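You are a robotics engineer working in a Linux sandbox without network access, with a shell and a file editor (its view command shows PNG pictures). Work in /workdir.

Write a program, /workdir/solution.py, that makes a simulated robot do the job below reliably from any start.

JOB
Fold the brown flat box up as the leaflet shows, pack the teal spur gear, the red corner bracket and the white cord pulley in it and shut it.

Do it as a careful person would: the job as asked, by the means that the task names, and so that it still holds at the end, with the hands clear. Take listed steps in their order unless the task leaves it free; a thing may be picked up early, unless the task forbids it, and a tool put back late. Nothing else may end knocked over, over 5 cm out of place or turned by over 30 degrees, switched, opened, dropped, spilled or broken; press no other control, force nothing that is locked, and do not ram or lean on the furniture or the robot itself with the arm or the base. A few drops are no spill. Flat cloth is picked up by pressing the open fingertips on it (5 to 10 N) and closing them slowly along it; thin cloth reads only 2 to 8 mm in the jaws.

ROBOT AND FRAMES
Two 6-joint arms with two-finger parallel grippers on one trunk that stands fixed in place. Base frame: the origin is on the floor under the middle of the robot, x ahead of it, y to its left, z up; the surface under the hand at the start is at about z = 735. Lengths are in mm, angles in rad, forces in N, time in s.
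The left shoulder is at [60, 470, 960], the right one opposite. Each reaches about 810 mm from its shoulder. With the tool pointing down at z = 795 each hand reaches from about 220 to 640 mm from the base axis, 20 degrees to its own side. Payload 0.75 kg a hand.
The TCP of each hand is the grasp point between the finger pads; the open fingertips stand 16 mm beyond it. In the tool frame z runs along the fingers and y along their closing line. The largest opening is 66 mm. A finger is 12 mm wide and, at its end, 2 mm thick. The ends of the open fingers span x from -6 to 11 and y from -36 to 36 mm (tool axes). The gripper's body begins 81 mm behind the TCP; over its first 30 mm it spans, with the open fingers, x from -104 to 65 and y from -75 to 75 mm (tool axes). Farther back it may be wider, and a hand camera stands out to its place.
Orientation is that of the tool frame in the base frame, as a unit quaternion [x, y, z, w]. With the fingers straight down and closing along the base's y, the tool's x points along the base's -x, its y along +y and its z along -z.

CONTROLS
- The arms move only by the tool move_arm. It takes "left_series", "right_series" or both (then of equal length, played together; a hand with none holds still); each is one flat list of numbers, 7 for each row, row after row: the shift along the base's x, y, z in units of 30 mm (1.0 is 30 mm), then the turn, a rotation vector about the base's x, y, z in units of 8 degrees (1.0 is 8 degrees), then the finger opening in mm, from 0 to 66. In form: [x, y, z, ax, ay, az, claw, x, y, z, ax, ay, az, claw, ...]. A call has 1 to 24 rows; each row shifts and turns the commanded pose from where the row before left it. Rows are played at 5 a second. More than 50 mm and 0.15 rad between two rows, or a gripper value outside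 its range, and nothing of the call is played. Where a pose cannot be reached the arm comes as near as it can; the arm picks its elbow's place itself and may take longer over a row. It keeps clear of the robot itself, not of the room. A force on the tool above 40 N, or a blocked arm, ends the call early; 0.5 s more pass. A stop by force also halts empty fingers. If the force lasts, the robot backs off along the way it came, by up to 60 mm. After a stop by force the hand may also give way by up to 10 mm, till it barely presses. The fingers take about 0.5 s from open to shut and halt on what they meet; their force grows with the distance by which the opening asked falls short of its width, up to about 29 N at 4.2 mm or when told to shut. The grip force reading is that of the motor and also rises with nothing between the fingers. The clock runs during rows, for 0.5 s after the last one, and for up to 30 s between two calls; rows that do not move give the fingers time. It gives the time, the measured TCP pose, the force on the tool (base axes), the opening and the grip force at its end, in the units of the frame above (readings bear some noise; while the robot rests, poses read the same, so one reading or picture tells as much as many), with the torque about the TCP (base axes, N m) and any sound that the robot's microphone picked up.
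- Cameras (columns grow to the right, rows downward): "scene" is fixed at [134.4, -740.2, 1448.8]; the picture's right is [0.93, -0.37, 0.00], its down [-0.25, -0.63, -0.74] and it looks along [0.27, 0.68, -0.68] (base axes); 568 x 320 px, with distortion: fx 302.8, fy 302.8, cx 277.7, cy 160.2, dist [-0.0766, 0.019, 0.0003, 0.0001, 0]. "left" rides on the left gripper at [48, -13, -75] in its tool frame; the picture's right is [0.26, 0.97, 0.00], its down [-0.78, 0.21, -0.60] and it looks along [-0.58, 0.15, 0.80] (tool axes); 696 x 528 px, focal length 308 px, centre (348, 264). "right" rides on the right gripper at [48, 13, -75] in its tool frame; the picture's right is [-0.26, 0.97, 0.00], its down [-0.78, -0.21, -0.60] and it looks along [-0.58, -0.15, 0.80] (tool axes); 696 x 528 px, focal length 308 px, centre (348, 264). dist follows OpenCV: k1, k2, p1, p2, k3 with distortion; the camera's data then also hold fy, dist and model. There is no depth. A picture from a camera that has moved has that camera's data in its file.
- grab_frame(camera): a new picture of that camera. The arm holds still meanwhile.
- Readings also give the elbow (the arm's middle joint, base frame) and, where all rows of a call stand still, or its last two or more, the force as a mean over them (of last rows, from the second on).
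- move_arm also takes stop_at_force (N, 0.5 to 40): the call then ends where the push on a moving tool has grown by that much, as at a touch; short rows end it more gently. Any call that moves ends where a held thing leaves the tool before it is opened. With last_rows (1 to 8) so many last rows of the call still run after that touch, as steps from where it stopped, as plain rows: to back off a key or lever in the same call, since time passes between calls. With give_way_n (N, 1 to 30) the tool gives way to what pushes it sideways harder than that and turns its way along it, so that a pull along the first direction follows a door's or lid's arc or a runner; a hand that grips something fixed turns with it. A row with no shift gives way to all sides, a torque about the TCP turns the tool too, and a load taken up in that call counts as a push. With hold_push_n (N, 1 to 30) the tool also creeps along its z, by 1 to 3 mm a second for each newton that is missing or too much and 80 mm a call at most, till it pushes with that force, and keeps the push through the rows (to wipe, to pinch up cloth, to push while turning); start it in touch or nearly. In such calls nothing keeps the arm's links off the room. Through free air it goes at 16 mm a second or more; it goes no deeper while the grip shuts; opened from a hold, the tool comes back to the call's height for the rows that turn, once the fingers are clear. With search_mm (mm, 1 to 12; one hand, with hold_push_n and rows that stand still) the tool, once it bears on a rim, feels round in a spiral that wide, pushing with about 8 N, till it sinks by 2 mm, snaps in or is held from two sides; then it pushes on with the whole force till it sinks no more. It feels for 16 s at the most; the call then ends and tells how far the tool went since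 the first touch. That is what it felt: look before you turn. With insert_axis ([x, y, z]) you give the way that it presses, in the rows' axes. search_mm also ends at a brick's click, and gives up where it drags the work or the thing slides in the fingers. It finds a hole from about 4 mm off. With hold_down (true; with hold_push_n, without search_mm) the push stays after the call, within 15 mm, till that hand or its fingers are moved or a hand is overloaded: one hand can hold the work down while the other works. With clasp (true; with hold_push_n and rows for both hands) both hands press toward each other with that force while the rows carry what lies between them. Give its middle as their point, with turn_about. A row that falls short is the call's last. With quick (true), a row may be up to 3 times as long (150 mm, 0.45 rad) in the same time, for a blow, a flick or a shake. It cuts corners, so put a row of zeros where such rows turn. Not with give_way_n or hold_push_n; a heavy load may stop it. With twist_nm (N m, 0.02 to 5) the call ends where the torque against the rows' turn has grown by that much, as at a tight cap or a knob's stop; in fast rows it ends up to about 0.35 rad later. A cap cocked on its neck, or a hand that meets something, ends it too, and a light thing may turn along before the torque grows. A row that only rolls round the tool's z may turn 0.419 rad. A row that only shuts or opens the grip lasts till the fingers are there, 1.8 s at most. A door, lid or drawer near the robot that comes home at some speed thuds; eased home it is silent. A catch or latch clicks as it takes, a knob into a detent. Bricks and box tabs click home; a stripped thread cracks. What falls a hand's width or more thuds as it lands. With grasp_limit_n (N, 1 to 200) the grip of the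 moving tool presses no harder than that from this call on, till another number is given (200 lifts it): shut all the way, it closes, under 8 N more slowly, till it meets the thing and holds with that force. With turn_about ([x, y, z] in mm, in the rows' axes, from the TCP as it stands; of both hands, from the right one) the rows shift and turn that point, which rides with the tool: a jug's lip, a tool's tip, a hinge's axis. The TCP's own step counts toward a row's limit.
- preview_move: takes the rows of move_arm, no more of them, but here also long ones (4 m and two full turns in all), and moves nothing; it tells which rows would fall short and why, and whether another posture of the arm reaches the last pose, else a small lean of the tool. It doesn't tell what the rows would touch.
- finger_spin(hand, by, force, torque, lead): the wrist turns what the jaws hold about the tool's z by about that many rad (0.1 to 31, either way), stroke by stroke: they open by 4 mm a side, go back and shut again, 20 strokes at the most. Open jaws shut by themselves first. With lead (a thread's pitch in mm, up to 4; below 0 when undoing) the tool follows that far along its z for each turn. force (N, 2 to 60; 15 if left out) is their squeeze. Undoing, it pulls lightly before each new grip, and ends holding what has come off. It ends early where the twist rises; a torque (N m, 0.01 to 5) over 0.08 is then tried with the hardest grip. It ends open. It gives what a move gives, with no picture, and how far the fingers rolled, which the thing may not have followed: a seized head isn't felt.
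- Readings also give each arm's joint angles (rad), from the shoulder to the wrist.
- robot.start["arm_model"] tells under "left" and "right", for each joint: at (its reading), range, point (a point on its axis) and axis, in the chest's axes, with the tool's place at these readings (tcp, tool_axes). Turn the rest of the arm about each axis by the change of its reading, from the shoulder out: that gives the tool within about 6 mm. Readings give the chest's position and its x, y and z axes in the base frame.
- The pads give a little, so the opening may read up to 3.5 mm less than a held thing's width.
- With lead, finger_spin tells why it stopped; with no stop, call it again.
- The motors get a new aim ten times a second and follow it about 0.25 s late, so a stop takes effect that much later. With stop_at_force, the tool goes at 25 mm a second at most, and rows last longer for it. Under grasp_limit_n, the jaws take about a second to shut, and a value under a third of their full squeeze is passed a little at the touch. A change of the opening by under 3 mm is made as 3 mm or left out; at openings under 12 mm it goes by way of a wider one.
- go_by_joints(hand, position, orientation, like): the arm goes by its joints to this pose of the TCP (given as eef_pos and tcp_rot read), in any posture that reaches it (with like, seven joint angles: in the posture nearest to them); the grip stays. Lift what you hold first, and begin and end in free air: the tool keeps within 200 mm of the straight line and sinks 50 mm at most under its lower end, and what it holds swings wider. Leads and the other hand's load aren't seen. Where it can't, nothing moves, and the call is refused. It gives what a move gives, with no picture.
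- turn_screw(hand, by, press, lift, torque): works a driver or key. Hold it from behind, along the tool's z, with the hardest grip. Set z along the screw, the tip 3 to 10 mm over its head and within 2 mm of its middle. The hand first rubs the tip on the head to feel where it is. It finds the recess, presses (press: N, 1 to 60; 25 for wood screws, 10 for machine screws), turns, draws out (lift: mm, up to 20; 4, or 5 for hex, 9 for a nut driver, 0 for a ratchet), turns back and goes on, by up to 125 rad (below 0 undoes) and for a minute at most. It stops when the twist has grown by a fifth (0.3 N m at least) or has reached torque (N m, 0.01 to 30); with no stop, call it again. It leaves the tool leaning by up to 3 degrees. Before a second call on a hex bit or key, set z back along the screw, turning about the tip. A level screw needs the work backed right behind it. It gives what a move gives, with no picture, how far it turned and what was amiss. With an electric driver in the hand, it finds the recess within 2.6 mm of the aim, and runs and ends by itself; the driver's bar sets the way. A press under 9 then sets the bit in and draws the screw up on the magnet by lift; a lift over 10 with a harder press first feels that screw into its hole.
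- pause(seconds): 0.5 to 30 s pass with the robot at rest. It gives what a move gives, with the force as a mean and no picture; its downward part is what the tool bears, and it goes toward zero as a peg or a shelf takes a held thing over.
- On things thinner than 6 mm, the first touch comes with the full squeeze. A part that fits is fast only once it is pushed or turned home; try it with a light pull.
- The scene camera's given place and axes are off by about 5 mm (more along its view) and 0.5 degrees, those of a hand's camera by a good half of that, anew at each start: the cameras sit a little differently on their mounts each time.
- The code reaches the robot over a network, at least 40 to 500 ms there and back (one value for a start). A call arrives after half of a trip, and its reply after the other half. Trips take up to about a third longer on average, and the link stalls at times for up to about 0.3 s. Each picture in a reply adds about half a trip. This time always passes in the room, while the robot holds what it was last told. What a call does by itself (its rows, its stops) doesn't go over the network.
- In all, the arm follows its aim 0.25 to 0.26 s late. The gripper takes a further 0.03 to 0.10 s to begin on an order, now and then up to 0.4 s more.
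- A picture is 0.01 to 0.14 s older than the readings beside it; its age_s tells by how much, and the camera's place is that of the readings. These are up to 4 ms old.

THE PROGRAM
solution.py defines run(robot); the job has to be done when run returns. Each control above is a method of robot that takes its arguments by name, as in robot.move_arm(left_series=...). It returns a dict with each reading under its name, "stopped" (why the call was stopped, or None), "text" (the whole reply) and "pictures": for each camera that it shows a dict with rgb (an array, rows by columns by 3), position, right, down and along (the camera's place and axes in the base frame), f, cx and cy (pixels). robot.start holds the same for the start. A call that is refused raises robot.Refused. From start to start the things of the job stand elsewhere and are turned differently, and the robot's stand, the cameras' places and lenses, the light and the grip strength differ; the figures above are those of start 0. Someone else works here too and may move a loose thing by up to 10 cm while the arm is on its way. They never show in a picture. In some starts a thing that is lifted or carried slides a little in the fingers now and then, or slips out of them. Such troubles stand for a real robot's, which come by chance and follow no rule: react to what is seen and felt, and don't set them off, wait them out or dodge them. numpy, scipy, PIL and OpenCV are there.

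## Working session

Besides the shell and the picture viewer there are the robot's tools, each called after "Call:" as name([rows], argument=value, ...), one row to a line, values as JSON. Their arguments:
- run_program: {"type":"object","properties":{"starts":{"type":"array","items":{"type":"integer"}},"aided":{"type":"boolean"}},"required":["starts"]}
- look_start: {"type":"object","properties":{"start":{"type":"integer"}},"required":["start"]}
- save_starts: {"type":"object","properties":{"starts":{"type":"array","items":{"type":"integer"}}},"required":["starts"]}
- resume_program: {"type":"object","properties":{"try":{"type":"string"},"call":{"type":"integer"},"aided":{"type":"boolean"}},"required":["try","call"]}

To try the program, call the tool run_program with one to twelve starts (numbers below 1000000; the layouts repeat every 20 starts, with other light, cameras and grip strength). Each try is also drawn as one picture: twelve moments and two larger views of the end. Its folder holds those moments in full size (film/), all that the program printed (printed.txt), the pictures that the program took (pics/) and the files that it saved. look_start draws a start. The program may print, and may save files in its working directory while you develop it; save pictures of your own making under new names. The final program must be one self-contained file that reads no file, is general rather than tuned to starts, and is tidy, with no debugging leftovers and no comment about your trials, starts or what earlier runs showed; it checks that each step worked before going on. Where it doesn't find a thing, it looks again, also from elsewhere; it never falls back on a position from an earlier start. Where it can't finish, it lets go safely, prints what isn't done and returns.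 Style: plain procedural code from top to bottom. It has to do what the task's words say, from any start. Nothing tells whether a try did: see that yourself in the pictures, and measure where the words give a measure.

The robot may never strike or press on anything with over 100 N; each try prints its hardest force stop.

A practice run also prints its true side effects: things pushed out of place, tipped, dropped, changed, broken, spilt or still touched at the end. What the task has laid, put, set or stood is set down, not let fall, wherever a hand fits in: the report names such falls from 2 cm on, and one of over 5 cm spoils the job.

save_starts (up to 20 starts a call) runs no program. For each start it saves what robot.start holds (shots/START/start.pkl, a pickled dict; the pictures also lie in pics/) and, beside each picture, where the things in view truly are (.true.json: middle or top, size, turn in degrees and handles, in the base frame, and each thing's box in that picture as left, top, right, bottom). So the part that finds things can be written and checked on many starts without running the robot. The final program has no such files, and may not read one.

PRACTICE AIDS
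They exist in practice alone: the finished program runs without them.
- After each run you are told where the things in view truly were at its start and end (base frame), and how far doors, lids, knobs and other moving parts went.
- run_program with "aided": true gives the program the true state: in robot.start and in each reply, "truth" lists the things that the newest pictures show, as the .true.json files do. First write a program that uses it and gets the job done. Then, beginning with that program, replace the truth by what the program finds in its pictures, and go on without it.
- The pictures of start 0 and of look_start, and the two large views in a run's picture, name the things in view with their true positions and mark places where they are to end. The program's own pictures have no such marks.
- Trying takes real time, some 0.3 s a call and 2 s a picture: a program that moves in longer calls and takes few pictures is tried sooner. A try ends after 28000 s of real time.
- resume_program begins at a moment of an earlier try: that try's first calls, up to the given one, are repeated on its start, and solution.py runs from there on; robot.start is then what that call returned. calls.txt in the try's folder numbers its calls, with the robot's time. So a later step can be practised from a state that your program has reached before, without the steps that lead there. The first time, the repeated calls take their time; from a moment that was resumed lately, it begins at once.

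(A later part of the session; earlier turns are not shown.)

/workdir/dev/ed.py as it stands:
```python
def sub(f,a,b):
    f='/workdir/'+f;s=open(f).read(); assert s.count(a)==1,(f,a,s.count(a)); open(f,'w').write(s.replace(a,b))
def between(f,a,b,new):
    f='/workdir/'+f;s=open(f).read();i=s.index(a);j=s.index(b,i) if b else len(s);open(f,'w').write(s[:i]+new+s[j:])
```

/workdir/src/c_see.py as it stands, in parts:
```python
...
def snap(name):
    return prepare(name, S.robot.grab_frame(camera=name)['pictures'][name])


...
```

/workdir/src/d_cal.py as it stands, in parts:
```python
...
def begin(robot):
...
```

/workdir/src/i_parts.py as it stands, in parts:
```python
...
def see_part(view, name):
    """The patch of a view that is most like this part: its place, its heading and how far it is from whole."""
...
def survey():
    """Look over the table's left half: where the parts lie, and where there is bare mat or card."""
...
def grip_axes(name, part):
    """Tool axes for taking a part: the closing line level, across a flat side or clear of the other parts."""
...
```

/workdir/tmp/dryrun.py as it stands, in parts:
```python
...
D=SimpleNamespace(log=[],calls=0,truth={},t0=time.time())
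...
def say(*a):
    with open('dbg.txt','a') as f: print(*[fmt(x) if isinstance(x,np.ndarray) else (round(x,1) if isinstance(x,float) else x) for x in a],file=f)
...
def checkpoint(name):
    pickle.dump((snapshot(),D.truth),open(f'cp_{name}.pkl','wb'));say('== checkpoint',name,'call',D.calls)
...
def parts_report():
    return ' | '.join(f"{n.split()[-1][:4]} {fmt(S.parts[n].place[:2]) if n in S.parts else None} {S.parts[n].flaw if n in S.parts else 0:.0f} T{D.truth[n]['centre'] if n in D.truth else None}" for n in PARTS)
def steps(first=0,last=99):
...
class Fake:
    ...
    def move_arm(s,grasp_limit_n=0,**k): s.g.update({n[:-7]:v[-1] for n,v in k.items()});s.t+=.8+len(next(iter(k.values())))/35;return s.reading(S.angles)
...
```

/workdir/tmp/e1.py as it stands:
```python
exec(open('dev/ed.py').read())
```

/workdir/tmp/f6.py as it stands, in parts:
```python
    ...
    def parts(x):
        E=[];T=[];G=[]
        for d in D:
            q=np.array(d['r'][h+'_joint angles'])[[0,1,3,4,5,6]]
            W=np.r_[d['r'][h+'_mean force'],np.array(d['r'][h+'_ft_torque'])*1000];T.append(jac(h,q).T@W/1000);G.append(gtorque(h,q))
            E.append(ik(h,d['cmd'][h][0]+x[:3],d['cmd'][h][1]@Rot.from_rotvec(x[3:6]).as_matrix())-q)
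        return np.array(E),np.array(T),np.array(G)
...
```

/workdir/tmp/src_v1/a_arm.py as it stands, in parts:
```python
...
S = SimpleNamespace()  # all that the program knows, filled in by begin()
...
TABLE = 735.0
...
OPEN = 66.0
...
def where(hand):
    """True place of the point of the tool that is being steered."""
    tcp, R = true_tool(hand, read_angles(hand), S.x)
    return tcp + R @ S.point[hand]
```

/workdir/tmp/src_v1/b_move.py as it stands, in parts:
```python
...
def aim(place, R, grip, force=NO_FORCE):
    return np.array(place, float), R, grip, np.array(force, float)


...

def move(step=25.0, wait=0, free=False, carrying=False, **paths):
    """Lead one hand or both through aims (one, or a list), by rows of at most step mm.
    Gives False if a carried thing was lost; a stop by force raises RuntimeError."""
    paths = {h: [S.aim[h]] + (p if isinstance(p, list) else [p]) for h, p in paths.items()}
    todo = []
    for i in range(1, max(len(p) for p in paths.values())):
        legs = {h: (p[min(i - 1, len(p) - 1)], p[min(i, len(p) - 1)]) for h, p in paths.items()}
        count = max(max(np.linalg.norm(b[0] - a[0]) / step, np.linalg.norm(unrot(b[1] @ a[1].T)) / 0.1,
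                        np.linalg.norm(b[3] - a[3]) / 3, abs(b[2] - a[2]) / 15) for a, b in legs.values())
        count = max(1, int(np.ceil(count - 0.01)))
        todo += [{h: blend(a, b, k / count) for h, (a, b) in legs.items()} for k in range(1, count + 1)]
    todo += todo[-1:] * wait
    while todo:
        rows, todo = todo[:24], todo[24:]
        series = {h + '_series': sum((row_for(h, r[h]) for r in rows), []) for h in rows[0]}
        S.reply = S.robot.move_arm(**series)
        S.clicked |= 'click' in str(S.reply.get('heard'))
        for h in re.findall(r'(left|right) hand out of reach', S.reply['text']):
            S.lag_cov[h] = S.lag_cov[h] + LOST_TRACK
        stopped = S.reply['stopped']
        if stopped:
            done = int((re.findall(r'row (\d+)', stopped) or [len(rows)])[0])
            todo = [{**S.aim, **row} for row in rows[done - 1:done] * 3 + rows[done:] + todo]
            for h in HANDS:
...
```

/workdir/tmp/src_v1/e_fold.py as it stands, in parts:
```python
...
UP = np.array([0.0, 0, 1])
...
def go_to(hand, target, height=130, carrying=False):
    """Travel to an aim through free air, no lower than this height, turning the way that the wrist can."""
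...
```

View /workdir/tmp/s.png

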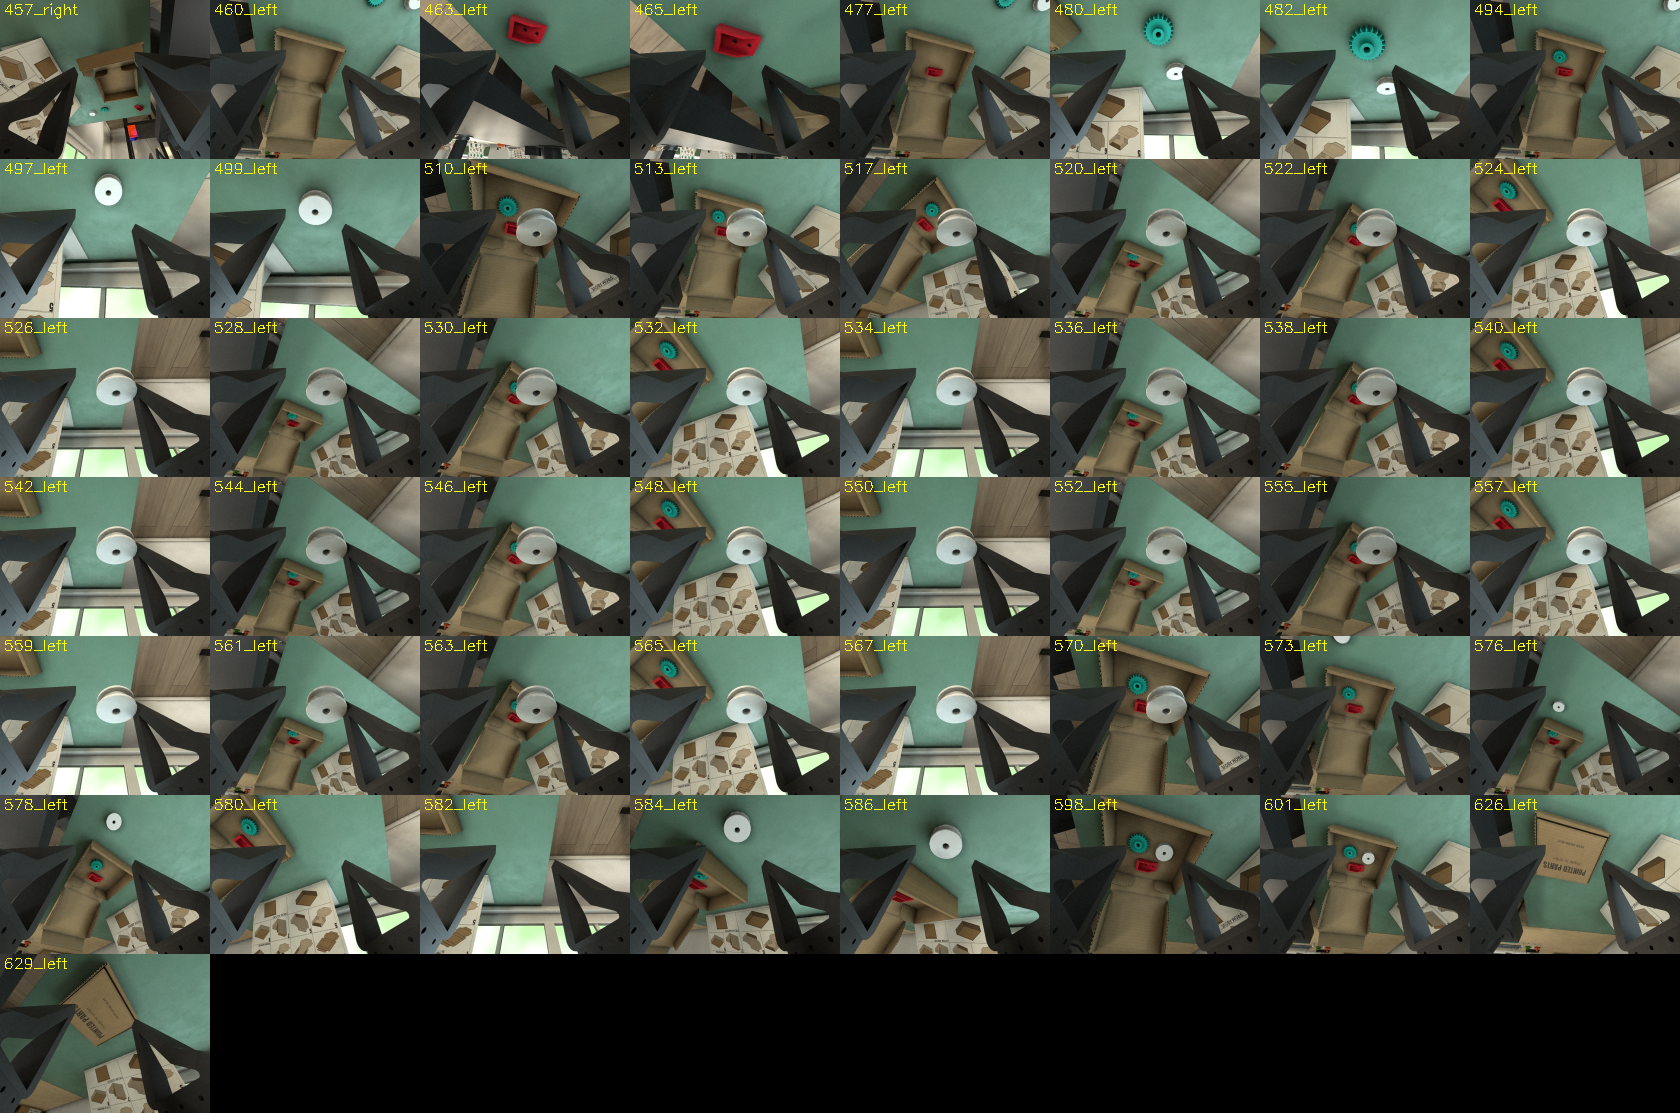

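```bash
cd /workdir; python3 - <<'EOF'
import cv2,numpy as np
T=[]
for n in ('499','510','526','544','570','573'):
    i=cv2.imread(f'runs/059_start25/pics/{n}_left.png')[100:360,230:560]
    T.append(cv2.resize(cv2.convertScaleAbs(i,alpha=1.2,beta=15),None,fx=1.7,fy=1.7,interpolation=cv2.INTER_CUBIC))
cv2.imwrite('tmp/s.png',np.vstack([np.hstack(T[:3]),np.hstack(T[3:])]))
EOF
grep -n "gripped\|'set'\|down" runs/052_start17/dbg.txt | cut -c1-170; for s in 0 11 12 14; do grep -h "gripped\|('set'" runs/052_start$s/dbg.txt | cut -c1-120; done
```

```text
8:('down', 'white cord pulley', 14) l -214.1,154.0,2.2 e 3.6,0.3,1.8 F5 T[413,-158,-29 ]
9:('gripped', 40.1) l -212.4,153.8,2.2 e 1.9,0.5,1.8 F3 T[413,-158,-29 ]
11:('set', 'white cord pulley', True, 40.1) l -98.0,362.6,2.3 e -1.8,-3.0,1.7 F7 T[413,-158,-29 ]
('gripped', 29.2) l -18.5,386.6,4.3 e 0.2,-1.8,-0.3 F4 T[407,-95,-8 FS88? NS86 FFE-14 FBE-14? NFE-10 NBE-10]
('set', 'red corner bracket', True, 28.9) l -21.1,389.8,6.6 e 0.8,-2.8,-2.6 F19 T[407,-95,-8 FS88? NS86 FFE-14 FBE-14? N
('gripped', 29.5) l 61.1,331.0,3.0 e -1.3,-1.1,1.0 F4 T[369,-34,-2 FS89? NS89? FFE90 FBE87? NFE90 NBE87 FW90 WT84 IW95 B
('set', 'red corner bracket', True, 29.5) l -1.5,-39.3,6.3 e 1.5,-0.7,0.7 F11 T[369,-34,-2 FS89 NS89 FFE90 FBE87 NFE90 N
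('gripped', 45.6) l 189.6,273.3,1.5 e 1.2,-0.8,2.5 F9 T[369,-34,-2 FS89 NS89? FFE90 FBE87? NFE90? NBE87 FW90 WT84 IW95 B
('set', 'teal spur gear', True, 45.6) l -32.8,15.3,4.5 e 2.8,0.7,2.5 F6 T[369,-34,-2 FS89 NS89 FFE90 FBE87 NFE90 NBE87 F
('gripped', 40.2) l 98.6,245.1,2.3 e -0.9,-1.1,1.7 F5 T[369,-34,-2 FS89 NS89? FFE90 FBE87? NFE90 NBE87 FW90 WT84 IW95 BW
('set', 'white cord pulley', True, 40.2) l 31.8,16.1,6.5 e 2.2,-0.1,0.5 F7 T[369,-34,-2 FS89 NS89 FFE90 FBE87 NFE90 NBE8
('gripped', 40.0) l -80.0,270.7,1.8 e 2.9,-0.9,2.2 F7 T[414,-95,-13 FS90? NS86 FFE-26 FBE-26? NFE-11 NBE-11]
('set', 'white cord pulley', True, 40.0) l -44.8,350.2,1.4 e 2.8,-1.7,2.6 F7 T[414,-95,-13 FS90? NS86? FFE-26 FBE-26? NF
('gripped', 55.0) l -76.3,252.4,2.5 e 1.5,-0.7,1.5 F5 T[375,-26,-3 FS89? NS89 FFE90 FBE88? NFE90 NBE87 FW90 WT91 IW89 BW
('set', 'red corner bracket', True, 55.0) l -0.5,-39.8,5.9 e 0.5,-0.2,1.1 F17 T[375,-26,-3 FS89 NS89 FFE90 FBE88 NFE90 N
('gripped', 45.6) l 98.5,221.2,2.6 e -0.1,-1.2,1.4 F5 T[375,-27,-3 FS89 NS89 FFE90 FBE88? NFE90 NBE87? FW90 WT91 IW89 BW
('set', 'teal spur gear', True, 45.6) l -33.8,17.0,6.0 e 3.8,-1.0,1.0 F15 T[375,-27,-3 FS89 NS89 FFE90 FBE88 NFE90 NBE87
('gripped', 39.8) l 59.7,282.0,2.7 e 0.5,-0.1,1.3 F5 T[375,-27,-3 FS89 NS89? FFE90 FBE88? NFE90 NBE87 FW90 WT91 IW89 BW3
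('set', 'white cord pulley', True, 39.8) l 30.5,16.7,6.6 e 3.5,-0.7,0.4 F12 T[375,-27,-3 FS89 NS89 FFE90 FBE88 NFE90 NBE
('gripped', 39.8) l -86.7,307.9,2.7 e 1.5,-1.4,1.3 F3 T[402,-83,-11 FS88? NS86? FFE-15 FBE-15? NFE-11 NBE-11]
('set', 'white cord pulley', True, 39.8) l -97.6,343.2,2.6 e 3.6,-1.6,1.4 F6 T[402,-83,-11 FS88? NS86? FFE-15 FBE-15? NF
('gripped', 29.6) l 238.5,296.3,1.9 e 0.6,0.1,2.1 F5 T[365,-10,-1 FS89 NS89? FFE90 FBE86 NFE90? NBE87 FW90? WT90 IW89 BW
('set', 'red corner bracket', True, 29.6) l -3.4,-41.3,4.8 e 3.4,1.3,2.2 F7 T[365,-10,-1 FS89 NS89 FFE90 FBE86 NFE90 NBE
('gripped', 45.6) l 132.7,224.4,3.3 e 1.1,0.0,0.7 F6 T[368,-11,-1 FS89 NS89? FFE90 FBE86? NFE90 NBE87 FW90 WT90 IW89 BW3
('set', 'teal spur gear', True, 45.6) l -31.6,16.5,6.2 e 1.6,-0.5,0.8 F7 T[368,-11,-1 FS89 NS89 FFE90 FBE86 NFE90 NBE87 
('gripped', 39.6) l -2.6,280.3,2.9 e 0.3,-1.1,1.1 F4 T[368,-11,-1 FS89 NS89 FFE90 FBE86? NFE90 NBE87? FW90 WT90 IW89 BW3
('set', 'white cord pulley', True, 39.4) l 33.1,16.0,7.6 e 0.9,0.0,-0.6 F9 T[369,-12,-1 FS89 NS89 FFE90 FBE86 NFE90 NBE8
('gripped', 29.6) l 120.0,233.7,2.4 e 2.4,-1.2,1.6 F5 T[342,-94,1 ]
('set', 'red corner bracket', True, 29.6) l 177.0,279.0,2.3 e 3.4,-1.6,1.7 F13 T[342,-94,1 ]
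('gripped', 45.8) l 214.0,168.4,2.4 e 0.5,1.2,1.6 F3 T[342,-94,1 ]
('set', 'teal spur gear', True, 46.0) l 224.2,220.0,2.4 e -0.0,-3.6,1.6 F7 T[342,-94,1 ]
('gripped', 39.8) l -101.9,312.1,3.3 e 1.3,-0.4,0.7 F4 T[401,-93,-9 FS88? NS86? FFE-16 FBE-16? NFE-12 NBE-12]
('set', 'white cord pulley', True, 39.8) l -148.5,328.4,3.3 e 2.1,-2.0,0.7 F9 T[401,-93,-9 FS88? NS86? FFE-16? FBE-16 NF
('gripped', 29.6) l 142.6,207.6,1.9 e 0.5,-2.7,2.1 F5 T[374,-17,0 FS89 NS89? FFE90? FBE87? NFE90 NBE87 FW90 WT92 IW87 BW
('set', 'red corner bracket', True, 29.6) l -3.2,-39.1,5.1 e 3.2,-0.9,1.9 F12 T[374,-17,0 FS89 NS89 FFE90? FBE87 NFE90 N
('gripped', 45.8) l 186.2,151.8,2.0 e -1.3,-2.4,2.0 F8 T[377,-17,0 FS89 NS89? FFE90? FBE87 NFE90 NBE87 FW90 WT92 IW87 BW
('set', 'teal spur gear', True, 45.8) l -33.7,15.4,4.9 e 3.7,0.6,2.1 F6 T[377,-17,0 FS89 NS89 FFE90? FBE87 NFE90 NBE87 F
('gripped', 40.8) l -73.9,272.1,1.6 e 1.3,-0.2,2.4 F5 T[379,-17,0 FS89? NS89 FFE90? FBE87? NFE90 NBE87 FW90 WT92 IW87 BW
('set', 'white cord pulley', True, 40.8) l 32.9,16.9,5.0 e 1.1,-0.9,2.0 F8 T[379,-17,0 FS89 NS89 FFE90? FBE87 NFE90 NBE8
```

View /workdir/tmp/s.png

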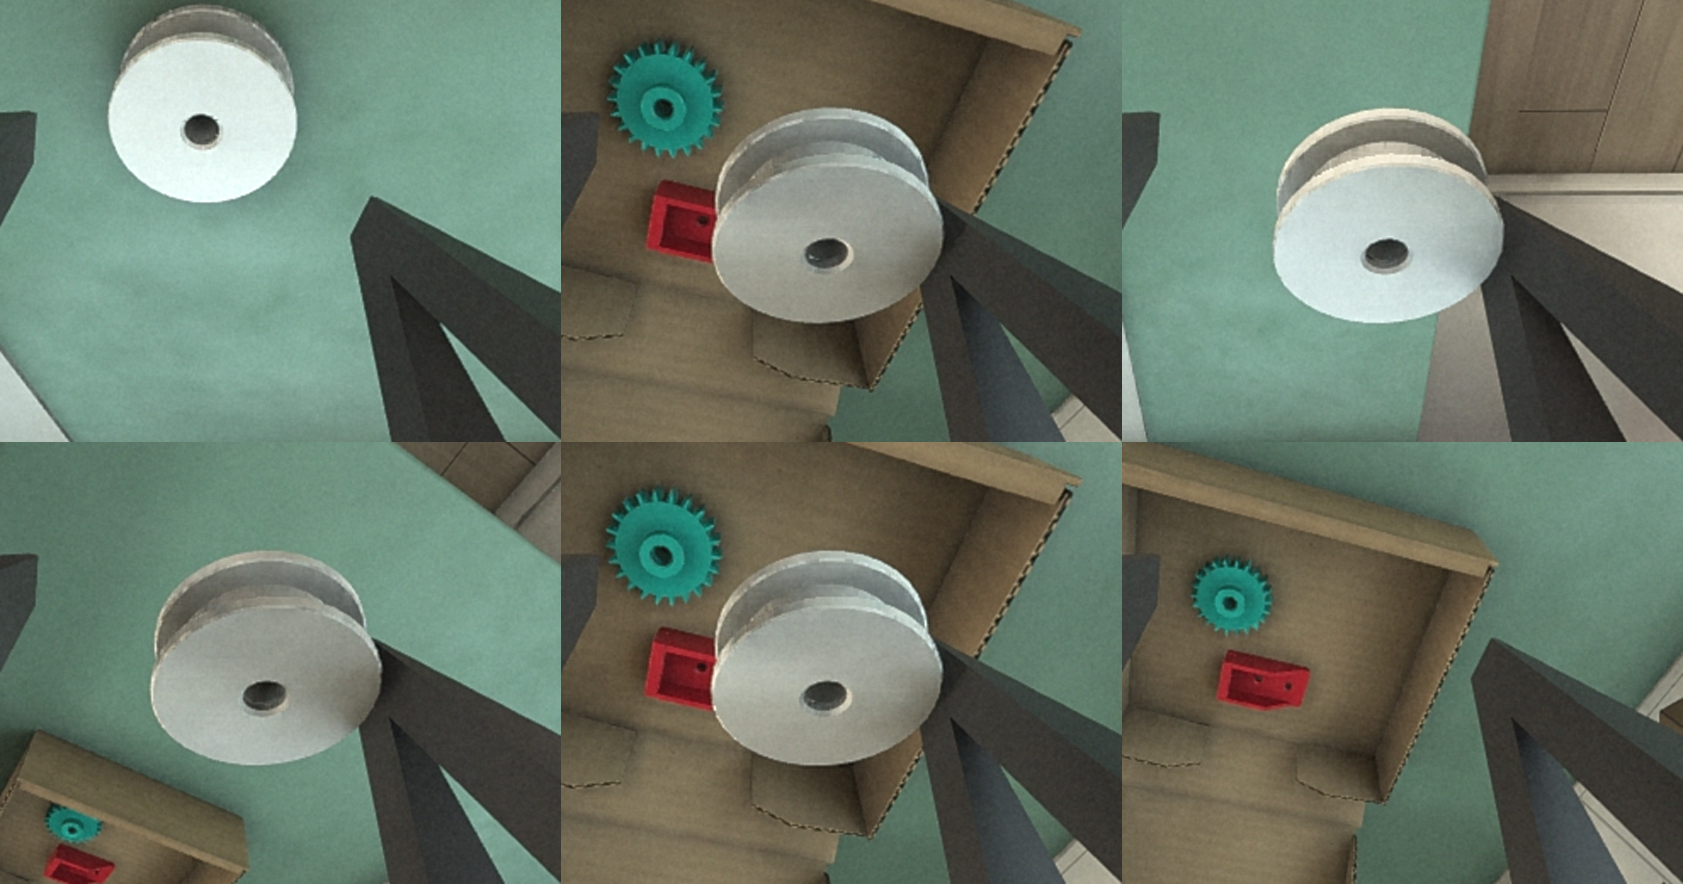

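```bash
cd /workdir; cat mk.sh dev/full.py dev/f.sh; python3 - <<'EOF'
exec(open('dev/ed.py').read())
sub('src/b_move.py','def move(step=25.0, wait=0, free=False, carrying=False, **paths):','def move(step=25.0, wait=0, free=False, carrying=False, squeeze=None, **paths):')
sub('src/b_move.py','S.reply = S.robot.move_arm(**series)',"S.reply = S.robot.move_arm(**series, **({'grasp_limit_n': squeeze} if squeeze else {}))")
EOF
cat > dev/pul.py <<'EOF'
NAME='white cord pulley'
def tp(): return np.array(D.truth[NAME]['centre'],float)
def cycle(h,sq,off,R,rng,home):
    place=np.r_[tp()[:2]+off+rng.uniform(-2.5,2.5,2),TABLE]
    low=place+h*UP
    move(step=8,left=[aim(low+25*UP,R,OPEN),aim(low,R,OPEN)])
    z0=where('left')[2]-TABLE
    move(wait=3+3*(sq<200),squeeze=sq,left=aim(low,R,0))
    w=S.reply['left_opening']
    low=home+h*UP
    ok=move(step=10,carrying=True,left=aim(low+20*UP,R,0))
    up=tp()[2];tilt=D.truth[NAME].get('tilt')
    move(step=3,carrying=True,left=aim(low,R,0,-2*UP))
    w2=S.reply['left_opening'];z1=where('left')[2]-TABLE
    g=min(OPEN,w+22)
    move(wait=2,left=aim(low,R,g))
    move(step=4,left=aim(low+20*UP,R,g))
    stuck=tp()[2]>747
    say('h',float(h),'sq',sq,'z',float(z0),float(z1),'w',w,w2,'up',up,tilt,ok,'after',tp(),D.truth[NAME].get('tilt'),'STUCK' if stuck else '')
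    if stuck:
        snap('left')
        y=R[:,1]*np.sign((tp()[:2]+off-low[:2])@R[:2,1])
        for how in ('press','drag','regrip','press2'):
            if how=='press': move(step=4,left=[aim(low,R,OPEN),aim(low,R,OPEN,-5*UP),aim(low,R,OPEN)])
            if how=='drag': move(step=4,left=[aim(low,R,OPEN),aim(low,R,OPEN,-3*UP),aim(low+8*y,R,OPEN,-3*UP),aim(low+8*y,R,OPEN)])
            if how=='regrip': move(step=4,left=aim(low,R,OPEN));move(wait=3,left=aim(low,R,0));move(wait=3,left=aim(low,R,OPEN))
            if how=='press2': move(step=4,left=[aim(low,R,OPEN),aim(low,R,OPEN,-15*UP),aim(low,R,OPEN)])
            move(step=4,left=aim(S.aim['left'][0]+20*UP,R,OPEN))
            say('   ',how,tp(),D.truth[NAME].get('tilt'))
            if tp()[2]<747: break
def main(robot):
    begin(robot);steps(0,1)
    survey();say(parts_report())
    part=S.parts[NAME];lean,R=grip_axes(NAME,part)
    go_to('left',aim(part.place+40*UP,R,OPEN),110)
    part=see_part(snap('left'),NAME);off=part.place[:2]-tp()[:2];say('off',off,lean)
    checkpoint('p')
    rng=np.random.default_rng(1)
    for k in range(2):
        for h in np.arange(1,9.1,0.5):
            cycle(h,200,off,R,rng,part.place)
    for h in np.arange(1,9.1,0.5):
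        cycle(h,10,off,R,rng,part.place)
EOF
./mk.sh dev/pul.py
```

```text
#!/bin/bash
# usage: mk.sh experiment.py [out] -> solution.py with hooks
cd /workdir; cat src/[a-z]_*.py dev/hooks.py dev/dry.py $1 > ${2:-solution.py}; python3 -m py_compile ${2:-solution.py}
def main(robot):
    begin(robot);steps()
#!/bin/bash
sed -e 's/FS[0-9]*?* NS[0-9]*?* //; s/FFE[0-9]*?* //; s/FBE[0-9]*?* //; s/NFE[0-9]*?* //; s/NBE[0-9]*?* //g; s/ FW9[0-9]?* NW[0-9]*?*//' | cut -c1-${1:-170}
```

Call:
run_program(starts=[25,37], aided=true)

```text
start 25: the program ran to its end; ended at 815 s after 368 calls; force stops 0; side effects: none; picture: runs/062_start25/film.png
truly, at the start (base frame, mm): brown flat box middle [438.0, -76.0, 736.0], turned 179.0 degrees; teal spur gear middle [458.0, 176.0, 743.0], turned -166.0 degrees; brown flat box inside top [438.0, -78.0, 738.0], turned 179.0 degrees; red corner bracket middle [270.0, 116.0, 743.0], turned -14.0 degrees; white cord pulley middle [593.0, 210.0, 743.0], turned -149.0 degrees; brown flat box right side middle [320.0, -74.0, 736.0], turned to 0.0 degrees (shut 90.0, open 0.0); brown flat box inner wall middle [441.0, 96.0, 736.0], turned to -0.0 degrees (shut 90.0, open 0.0); brown flat box wall top middle [441.0, 67.0, 736.0], turned to -0.0 degrees (shut 90.0, open 0.0); brown flat box right front ear middle [322.0, 38.0, 736.0], turned to -0.0 degrees (shut 90.0, open 0.0); brown flat box right back ear middle [319.0, -187.0, 736.0], turned to 0.0 degrees (shut 90.0, open 0.0); brown flat box front wall middle [440.0, 37.0, 736.0], turned to -0.0 degrees (shut 90.0, open 0.0); brown flat box back wall middle [437.0, -190.0, 736.0], turned to -0.0 degrees (shut 90.0, open 0.0); brown flat box left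 front ear middle [558.0, 34.0, 736.0], turned to -0.0 degrees (shut 90.0, open 0.0); brown flat box left side middle [557.0, -78.0, 736.0], turned to 0.0 degrees (shut 90.0, open 0.0); brown flat box right lid wing middle [327.0, -299.0, 736.0], turned to 0.0 degrees (shut 90.0, open 0.0); brown flat box lid middle [435.0, -298.0, 736.0], turned to 0.0 degrees (shut 90.0, open 0.0)
truly, at the end (base frame, mm): brown flat box middle [438.0, -76.0, 736.0], turned 179.0 degrees; teal spur gear middle [458.0, 176.0, 743.0], turned -166.0 degrees; white cord pulley middle [594.0, 212.0, 743.0], turned -160.0 degrees; brown flat box left front ear middle [558.0, 34.0, 736.0], turned to -0.0 degrees (shut 90.0, open 0.0); brown flat box inner wall middle [441.0, 96.0, 736.0], turned to -0.0 degrees (shut 90.0, open 0.0); brown flat box front wall middle [440.0, 37.0, 736.0], turned to -0.0 degrees (shut 90.0, open 0.0); brown flat box right lid wing middle [327.0, -299.0, 736.0], turned to 0.0 degrees (shut 90.0, open 0.0); brown flat box right back ear middle [319.0, -187.0, 736.0], turned to 0.0 degrees (shut 90.0, open 0.0); brown flat box left side middle [557.0, -78.0, 736.0], turned to 0.0 degrees (shut 90.0, open 0.0); brown flat box lid middle [435.0, -298.0, 736.0], turned to 0.0 degrees (shut 90.0, open 0.0); brown flat box lid flap middle [433.0, -401.0, 736.0], turned to 0.0 degrees (shut 90.0, open 0.0); brown flat box back wall middle [437.0, -190.0, 736.0], turned to -0.0 degrees (shut 90.0, open 0.0); brown flat box right side middle [320.0, -74.0, 736.0], turned to 0.0 degrees (shut 90.0, open 0.0); box leaflet middle [713.0, -110.0, 868.0], turned -94.0 degrees; brown flat box left lid wing middle [542.0, -303.0, 736.0], turned to 0.0 degrees (shut 90.0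, open 0.0); brown flat box left back ear middle [555.0, -191.0, 736.0], turned to 0.0 degrees (shut 90.0, open 0.0)
truly, parts that move: brown flat box right side turns from 90 (shut) to 0 (open) degrees: 0 at the start, 0 to 0 on the way, 0 at the end; brown flat box inner wall turns from 90 (shut) to 0 (open) degrees: -0 at the start, -0 to -0 on the way, -0 at the end; brown flat box wall top turns from 90 (shut) to 0 (open) degrees: -0 at the start, -0 to -0 on the way, -0 at the end; brown flat box right front ear turns from 90 (shut) to 0 (open) degrees: -0 at the start, -0 to -0 on the way, -0 at the end; brown flat box right back ear turns from 90 (shut) to 0 (open) degrees: 0 at the start, 0 to 0 on the way, 0 at the end; brown flat box front wall turns from 90 (shut) to 0 (open) degrees: -0 at the start, -0 to -0 on the way, -0 at the end; brown flat box back wall turns from 90 (shut) to 0 (open) degrees: -0 at the start, -0 to -0 on the way, -0 at the end; brown flat box left front ear turns from 90 (shut) to 0 (open) degrees: -0 at the start, -0 to -0 on the way, -0 at the end

start 37: the program ran to its end; ended at 799 s after 389 calls; force stops 0; side effects: none; picture: runs/062_start37/film.png
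truly, at the start (base frame, mm): brown flat box middle [413.0, -158.0, 736.0], turned 151.0 degrees; teal spur gear middle [469.0, 140.0, 743.0], turned 29.0 degrees; brown flat box inside top [412.0, -160.0, 738.0], turned 151.0 degrees; red corner bracket middle [257.0, 184.0, 743.0], turned 136.0 degrees; white cord pulley middle [305.0, 79.0, 743.0], turned -4.0 degrees; brown flat box right side middle [310.0, -100.0, 736.0], turned to 0.0 degrees (shut 90.0, open 0.0); brown flat box right front ear middle [365.0, -2.0, 736.0], turned to -0.0 degrees (shut 90.0, open 0.0); brown flat box right back ear middle [255.0, -198.0, 736.0], turned to 0.0 degrees (shut 90.0, open 0.0); brown flat box back wall middle [357.0, -257.0, 736.0], turned to -0.0 degrees (shut 90.0, open 0.0); brown flat box front wall middle [468.0, -59.0, 736.0], turned to -0.0 degrees (shut 90.0, open 0.0); brown flat box wall top middle [483.0, -33.0, 736.0], turned to -0.0 degrees (shut 90.0, open 0.0); brown flat box inner wall middle [497.0, -8.0, 736.0], turned to -0.0 degrees (shut 90.0, open 0.0); brown flat box left side middle [516.0, -216.0, 736.0], turned to 0.0 degrees (shut 90.0, open 0.0); brown flat box right lid wing middle [208.0, -301.0, 736.0], turned to 0.0 degrees (shut 90.0, open 0.0); brown flat box lid middle [304.0, -351.0, 736.0], turned to 0.0 degrees (shut 90.0, open 0.0); brown flat box left back ear middle [460.0, -314.0, 736.0], turned to 0.0 degrees (shut 90.0, open 0.0)
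truly, at the end (base frame, mm): brown flat box middle [413.0, -158.0, 736.0], turned 151.0 degrees; teal spur gear middle [469.0, 140.0, 743.0], turned 29.0 degrees; brown flat box inside top [412.0, -160.0, 738.0], turned 151.0 degrees; white cord pulley middle [310.0, 83.0, 743.0], turned -3.0 degrees; brown flat box right front ear middle [365.0, -2.0, 736.0], turned to -0.0 degrees (shut 90.0, open 0.0); brown flat box right side middle [310.0, -100.0, 736.0], turned to 0.0 degrees (shut 90.0, open 0.0); brown flat box inner wall middle [497.0, -8.0, 736.0], turned to -0.0 degrees (shut 90.0, open 0.0); brown flat box wall top middle [483.0, -33.0, 736.0], turned to -0.0 degrees (shut 90.0, open 0.0); brown flat box front wall middle [468.0, -59.0, 736.0], turned to -0.0 degrees (shut 90.0, open 0.0); brown flat box lid middle [304.0, -351.0, 736.0], turned to 0.0 degrees (shut 90.0, open 0.0); brown flat box right lid wing middle [208.0, -301.0, 736.0], turned to 0.0 degrees (shut 90.0, open 0.0); brown flat box back wall middle [357.0, -257.0, 736.0], turned to -0.0 degrees (shut 90.0, open 0.0); brown flat box right back ear middle [255.0, -198.0, 736.0], turned to 0.0 degrees (shut 90.0, open 0.0); brown flat box lid flap middle [253.0, -441.0, 736.0], turned to 0.0 degrees (shut 90.0, open 0.0); brown flat box left lid wing middle [396.0, -407.0, 736.0], turned to 0.0 degrees (shut 90.0, open 0.0); brown flat box left back ear middle [460.0, -314.0, 736.0], turned to 0.0 degrees (shut 90.0, open 0.0)
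truly, parts that move: brown flat box right side turns from 90 (shut) to 0 (open) degrees: 0 at the start, 0 to 0 on the way, 0 at the end; brown flat box right front ear turns from 90 (shut) to 0 (open) degrees: -0 at the start, -0 to -0 on the way, -0 at the end; brown flat box right back ear turns from 90 (shut) to 0 (open) degrees: 0 at the start, 0 to 0 on the way, 0 at the end; brown flat box back wall turns from 90 (shut) to 0 (open) degrees: -0 at the start, -0 to -0 on the way, -0 at the end; brown flat box front wall turns from 90 (shut) to 0 (open) degrees: -0 at the start, -0 to -0 on the way, -0 at the end; brown flat box wall top turns from 90 (shut) to 0 (open) degrees: -0 at the start, -0 to -0 on the way, -0 at the end; brown flat box inner wall turns from 90 (shut) to 0 (open) degrees: -0 at the start, -0 to -0 on the way, -0 at the end; brown flat box left side turns from 90 (shut) to 0 (open) degrees: 0 at the start, 0 to 0 on the way, 0 at the end
```

```bash
cd /workdir; for s in 25 37; do grep -v "lag miss" runs/062_start$s/dbg.txt | cut -c1-130; done
```

```text
#### STEP 0 find the flat box t 0.0 real 0
#### RESULT 0 True E[442.0,-75.6,-0.8 ] T[438,-76,-1 ]
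== checkpoint s0 call 44
brac 272.0,115.5 3 T[270.0, 116.0, 743.0] | gear 461.1,176.0 1 T[458.0, 176.0, 743.0] | pull 595.5,210.7 2 T[593.0, 210.0, 743.0]
off 2.3,0.4 14
== checkpoint p call 54
h 1.0 sq 200 z 1.2 1.4 w 40.7 40.7 up 762.0 0 True after 598.0,208.0,743.0 0 
h 1.5 sq 200 z 1.3 1.4 w 40.9 40.9 up 761.0 0 True after 593.0,210.0,743.0 0 
h 2.0 sq 200 z 1.1 1.2 w 40.7 40.7 up 763.0 0 True after 595.0,206.0,743.0 0 
h 2.5 sq 200 z 1.3 1.5 w 40.7 40.7 up 763.0 0 True after 591.0,212.0,743.0 0 
h 3.0 sq 200 z 1.2 1.5 w 40.7 40.7 up 765.0 0 True after 595.0,209.0,743.0 0 
h 3.5 sq 200 z 3.7 3.7 w 40.5 40.2 up 762.0 0 True after 587.0,205.0,743.0 0 
h 4.0 sq 200 z 1.3 2.0 w 40.5 40.2 up 764.0 0 True after 601.0,216.0,767.0 4 STUCK
    press 600.0,218.0,743.0 0
h 4.5 sq 200 z 2.8 2.4 w 40.5 40.2 up 764.0 0 True after 597.0,218.0,743.0 0 
h 5.0 sq 200 z 1.3 1.6 w 40.5 40.5 up 766.0 0 True after 601.0,218.0,765.0 2 STUCK
    press 601.0,219.0,765.0 2
    drag 603.0,218.0,743.0 0
h 5.5 sq 200 z 2.9 3.0 w 40.5 40.5 up 763.0 0 True after 589.0,201.0,743.0 0 
h 6.0 sq 200 z 3.2 3.3 w 40.5 40.5 up 763.0 0 True after 591.0,210.0,743.0 0 
h 6.5 sq 200 z 1.3 1.5 w 40.0 40.0 up 766.0 1 True after 598.0,211.0,743.0 0 
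h 7.0 sq 200 z 2.5 2.9 w 40.0 40.2 up 764.0 1 True after 596.0,220.0,743.0 0 
h 7.5 sq 200 z 3.6 2.5 w 40.2 40.2 up 764.0 0 True after 600.0,218.0,743.0 0 
h 8.0 sq 200 z 4.8 5.0 w 40.5 40.7 up 763.0 0 True after 592.0,211.0,743.0 0 
h 8.5 sq 200 z 4.6 2.8 w 40.2 40.2 up 764.0 0 True after 593.0,210.0,743.0 0 
h 9.0 sq 200 z 7.4 6.7 w 40.5 40.7 up 762.0 0 True after 594.0,210.0,743.0 0 
h 1.0 sq 200 z 0.9 1.2 w 40.2 40.2 up 758.0 1 True after 593.0,210.0,743.0 0 
h 1.5 sq 200 z 1.1 1.3 w 40.2 40.2 up 760.0 0 True after 597.0,205.0,743.0 0 
h 2.0 sq 200 z 1.0 1.2 w 39.8 39.8 up 759.0 1 True after 588.0,211.0,743.0 0 
h 2.5 sq 200 z 1.2 1.3 w 39.8 39.8 up 759.0 0 True after 600.0,210.0,743.0 0 
h 3.0 sq 200 z 1.2 1.3 w 39.8 39.8 up 759.0 1 True after 590.0,211.0,743.0 0 
h 3.5 sq 200 z 1.2 1.4 w 39.8 39.8 up 760.0 0 True after 598.0,209.0,743.0 0 
h 4.0 sq 200 z 1.4 1.3 w 39.8 39.8 up 759.0 0 True after 593.0,210.0,743.0 0 
h 4.5 sq 200 z 1.4 1.3 w 39.8 39.8 up 760.0 0 True after 599.0,207.0,743.0 0 
h 5.0 sq 200 z 1.6 1.3 w 39.8 39.8 up 759.0 1 True after 591.0,211.0,743.0 0 
h 5.5 sq 200 z 1.4 1.5 w 39.8 39.8 up 761.0 0 True after 597.0,207.0,743.0 0 
h 6.0 sq 200 z 1.3 1.4 w 39.8 39.8 up 761.0 0 True after 593.0,209.0,743.0 0 
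h 6.5 sq 200 z 1.4 1.4 w 39.8 39.8 up 761.0 1 True after 593.0,211.0,743.0 0 
h 7.0 sq 200 z 1.4 1.5 w 39.8 39.8 up 760.0 0 True after 592.0,211.0,743.0 0 
h 7.5 sq 200 z 1.3 1.5 w 39.8 39.8 up 762.0 0 True after 597.0,209.0,743.0 0 
h 8.0 sq 200 z 1.5 1.5 w 39.8 39.8 up 762.0 0 True after 593.0,210.0,743.0 0 
h 8.5 sq 200 z 1.8 1.5 w 39.8 39.8 up 761.0 0 True after 592.0,211.0,743.0 0 
h 9.0 sq 200 z 1.4 1.3 w 39.8 39.8 up 762.0 1 True after 598.0,208.0,743.0 0 
h 1.0 sq 10 z 1.2 1.2 w 40.0 40.0 up 753.0 1 True after 594.0,210.0,743.0 0 
h 1.5 sq 10 z 1.3 1.4 w 40.2 40.0 up 755.0 1 True after 601.0,208.0,743.0 0 
h 2.0 sq 10 z 1.5 1.2 w 40.0 40.0 up 755.0 1 True after 591.0,212.0,743.0 0 
h 2.5 sq 10 z 1.5 1.2 w 40.0 40.0 up 756.0 1 True after 599.0,212.0,743.0 0 
h 3.0 sq 10 z 1.5 1.2 w 40.0 40.0 up 755.0 1 True after 594.0,211.0,743.0 0 
h 3.5 sq 10 z 1.4 1.3 w 40.0 40.0 up 755.0 1 True after 593.0,212.0,743.0 0 
h 4.0 sq 10 z 1.6 1.3 w 40.0 40.0 up 756.0 1 True after 589.0,213.0,743.0 0 
h 4.5 sq 10 z 1.4 1.4 w 40.0 40.0 up 757.0 0 True after 599.0,209.0,743.0 0 
h 5.0 sq 10 z 1.3 1.0 w 40.0 40.0 up 756.0 1 True after 592.0,213.0,743.0 0 
h 5.5 sq 10 z 1.3 1.1 w 40.0 40.0 up 758.0 0 True after 592.0,213.0,743.0 0 
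h 6.0 sq 10 z 1.6 1.3 w 40.0 40.0 up 758.0 0 True after 597.0,211.0,743.0 0 
h 6.5 sq 10 z 1.6 1.2 w 40.0 40.0 up 758.0 1 True after 592.0,213.0,743.0 0 
h 7.0 sq 10 z 1.5 1.5 w 40.0 40.0 up 759.0 1 True after 599.0,212.0,743.0 0 
h 7.5 sq 10 z 1.5 1.5 w 40.0 40.0 up 757.0 1 True after 593.0,213.0,743.0 0 
h 8.0 sq 10 z 1.3 1.5 w 40.0 40.0 up 758.0 0 True after 600.0,210.0,743.0 0 
h 8.5 sq 10 z 1.4 1.2 w 40.0 40.0 up 758.0 0 True after 596.0,211.0,743.0 0 
h 9.0 sq 10 z 1.3 1.2 w 40.0 40.0 up 758.0 0 True after 594.0,212.0,743.0 0 
real 797 calls 368
#### STEP 0 find the flat box t 0.0 real 0
#### RESULT 0 True E[414.0,-152.9,-29.2 ] T[413,-158,-29 ]
== checkpoint s0 call 44
brac 258.0,186.4 45 T[257.0, 184.0, 743.0] | gear 469.9,143.7 0 T[469.0, 140.0, 743.0] | pull 305.9,84.0 1 T[305.0, 79.0, 743.0]
off 0.2,5.6 14
== checkpoint p call 54
h 1.0 sq 200 z 1.7 2.1 w 40.0 40.0 up 761.0 0 True after 317.0,80.0,743.0 0 
h 1.5 sq 200 z 3.5 3.0 w 39.6 39.6 up 760.0 1 True after 299.0,74.0,743.0 0 
h 2.0 sq 200 z 3.8 3.7 w 40.0 40.0 up 759.0 0 True after 298.0,75.0,743.0 0 
h 2.5 sq 200 z 4.8 4.4 w 39.6 39.6 up 762.0 0 True after 297.0,78.0,743.0 0 
h 3.0 sq 200 z 1.9 4.0 w 39.6 39.6 up 763.0 0 True after 306.0,80.0,743.0 0 
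h 3.5 sq 200 z 3.7 4.1 w 39.6 39.6 up 764.0 0 True after 306.0,83.0,743.0 0 
h 4.0 sq 200 z 2.0 2.6 w 38.9 38.9 up 765.0 1 True after 318.0,80.0,766.0 1 STUCK
    press 319.0,81.0,764.0 0
    drag 327.0,85.0,766.0 1
    regrip 314.0,75.0,743.0 0
h 4.5 sq 200 z 6.3 6.5 w 39.6 39.6 up 761.0 4 True after 307.0,81.0,743.0 0 
h 5.0 sq 200 z 6.9 6.6 w 39.6 39.6 up 762.0 0 True after 308.0,78.0,743.0 0 
h 5.5 sq 200 z 6.6 6.9 w 39.6 39.6 up 761.0 1 True after 305.0,82.0,743.0 0 
h 6.0 sq 200 z 6.9 6.8 w 39.6 39.6 up 762.0 0 True after 308.0,79.0,743.0 0 
h 6.5 sq 200 z 8.3 7.0 w 39.6 39.6 up 763.0 0 True after 309.0,78.0,743.0 0 
h 7.0 sq 200 z 10.2 8.7 w 39.6 39.6 up 761.0 1 True after 306.0,83.0,743.0 0 
h 7.5 sq 200 z 7.8 8.5 w 39.6 39.6 up 762.0 0 True after 308.0,78.0,743.0 0 
h 8.0 sq 200 z 10.7 9.1 w 39.6 39.6 up 763.0 0 True after 307.0,76.0,743.0 0 
h 8.5 sq 200 z 9.3 7.8 w 39.6 39.6 up 764.0 0 True after 305.0,81.0,743.0 0 
h 9.0 sq 200 z 9.8 9.8 w 39.6 39.6 up 761.0 0 True after 309.0,77.0,743.0 0 
h 1.0 sq 200 z 1.9 1.8 w 39.6 39.6 up 759.0 1 True after 307.0,81.0,743.0 0 
h 1.5 sq 200 z 1.9 2.1 w 37.1 37.1 up 762.0 0 True after 318.0,77.0,764.0 1 STUCK
    press 322.0,78.0,765.0 1
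    drag 329.0,85.0,766.0 1
    regrip 312.0,71.0,743.0 0
h 2.0 sq 200 z 2.7 3.1 w 40.3 40.3 up 761.0 0 True after 296.0,79.0,743.0 0 
h 2.5 sq 200 z 2.2 2.4 w 39.2 39.2 up 762.0 1 True after 299.0,73.0,762.0 1 STUCK
    press 299.0,70.0,765.0 1
    drag 293.0,67.0,764.0 2
    regrip 297.0,71.0,763.0 2
    press2 299.0,71.0,743.0 0
h 3.0 sq 200 z 3.1 2.9 w 40.0 40.0 up 762.0 0 True after 297.0,78.0,743.0 0 
h 3.5 sq 200 z 4.9 4.9 w 39.6 39.6 up 762.0 0 True after 309.0,78.0,743.0 0 
h 4.0 sq 200 z 8.7 7.4 w 40.0 40.0 up 760.0 1 True after 305.0,83.0,743.0 0 
h 4.5 sq 200 z 2.0 6.2 w 35.6 35.6 up 764.0 0 True after 314.0,71.0,743.0 0 
h 5.0 sq 200 z 4.3 5.0 w 39.6 39.6 up 763.0 0 True after 307.0,82.0,743.0 0 
h 5.5 sq 200 z 6.6 5.5 w 38.2 38.2 up 763.0 0 True after 310.0,77.0,743.0 0 
h 6.0 sq 200 z 6.3 5.1 w 39.6 39.6 up 762.0 0 True after 306.0,83.0,743.0 0 
h 6.5 sq 200 z 7.1 5.3 w 38.5 38.5 up 764.0 0 True after 310.0,80.0,743.0 0 
h 7.0 sq 200 z 6.4 5.5 w 38.9 38.9 up 764.0 0 True after 307.0,83.0,743.0 0 
h 7.5 sq 200 z 6.9 6.6 w 38.9 38.9 up 763.0 0 True after 307.0,81.0,743.0 0 
h 8.0 sq 200 z 8.0 9.1 w 37.4 37.4 up 764.0 0 True after 311.0,78.0,743.0 0 
h 8.5 sq 200 z 8.4 8.1 w 38.9 38.9 up 762.0 0 True after 308.0,81.0,743.0 0 
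h 9.0 sq 200 z 7.9 7.5 w 36.7 36.7 up 765.0 1 True after 311.0,76.0,743.0 0 
h 1.0 sq 10 z 2.1 2.0 w 40.0 40.0 up 760.0 1 True after 299.0,76.0,743.0 0 
h 1.5 sq 10 z 2.2 4.0 w 37.4 36.0 up 755.0 20 True after 313.0,73.0,743.0 0 
h 2.0 sq 10 z 2.2 2.2 w 40.3 40.3 up 760.0 1 True after 305.0,85.0,743.0 0 
h 2.5 sq 10 z 2.2 2.3 w 39.6 39.6 up 761.0 1 True after 310.0,81.0,743.0 0 
h 3.0 sq 10 z 3.2 2.5 w 37.4 37.4 up 762.0 0 True after 312.0,77.0,743.0 0 
h 3.5 sq 10 z 3.5 3.7 w 38.2 38.2 up 761.0 1 True after 310.0,80.0,743.0 0 
h 4.0 sq 10 z 3.1 2.3 w 40.3 40.0 up 760.0 1 True after 306.0,85.0,743.0 0 
h 4.5 sq 10 z 2.4 2.2 w 38.9 38.9 up 763.0 1 True after 310.0,81.0,743.0 0 
h 5.0 sq 10 z 3.4 3.4 w 40.7 40.7 up 762.0 0 True after 307.0,87.0,743.0 0 
h 5.5 sq 10 z 4.2 4.1 w 39.2 38.5 up 764.0 0 True after 309.0,80.0,743.0 0 
h 6.0 sq 10 z 7.2 4.8 w 38.5 38.5 up 762.0 0 True after 309.0,83.0,743.0 0 
h 6.5 sq 10 z 4.7 4.3 w 39.2 39.2 up 761.0 0 True after 309.0,85.0,743.0 0 
h 7.0 sq 10 z 4.8 4.8 w 37.8 37.8 up 764.0 0 True after 312.0,82.0,743.0 0 
h 7.5 sq 10 z 5.2 4.8 w 38.9 38.9 up 763.0 0 True after 309.0,84.0,743.0 0 
h 8.0 sq 10 z 6.5 6.0 w 37.1 37.1 up 763.0 0 True after 312.0,78.0,743.0 0 
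h 8.5 sq 10 z 6.6 5.8 w 37.4 37.4 up 762.0 0 True after 311.0,82.0,743.0 0 
h 9.0 sq 10 z 7.6 5.7 w 38.5 38.5 up 763.0 0 True after 310.0,83.0,743.0 0 
real 790 calls 389
```

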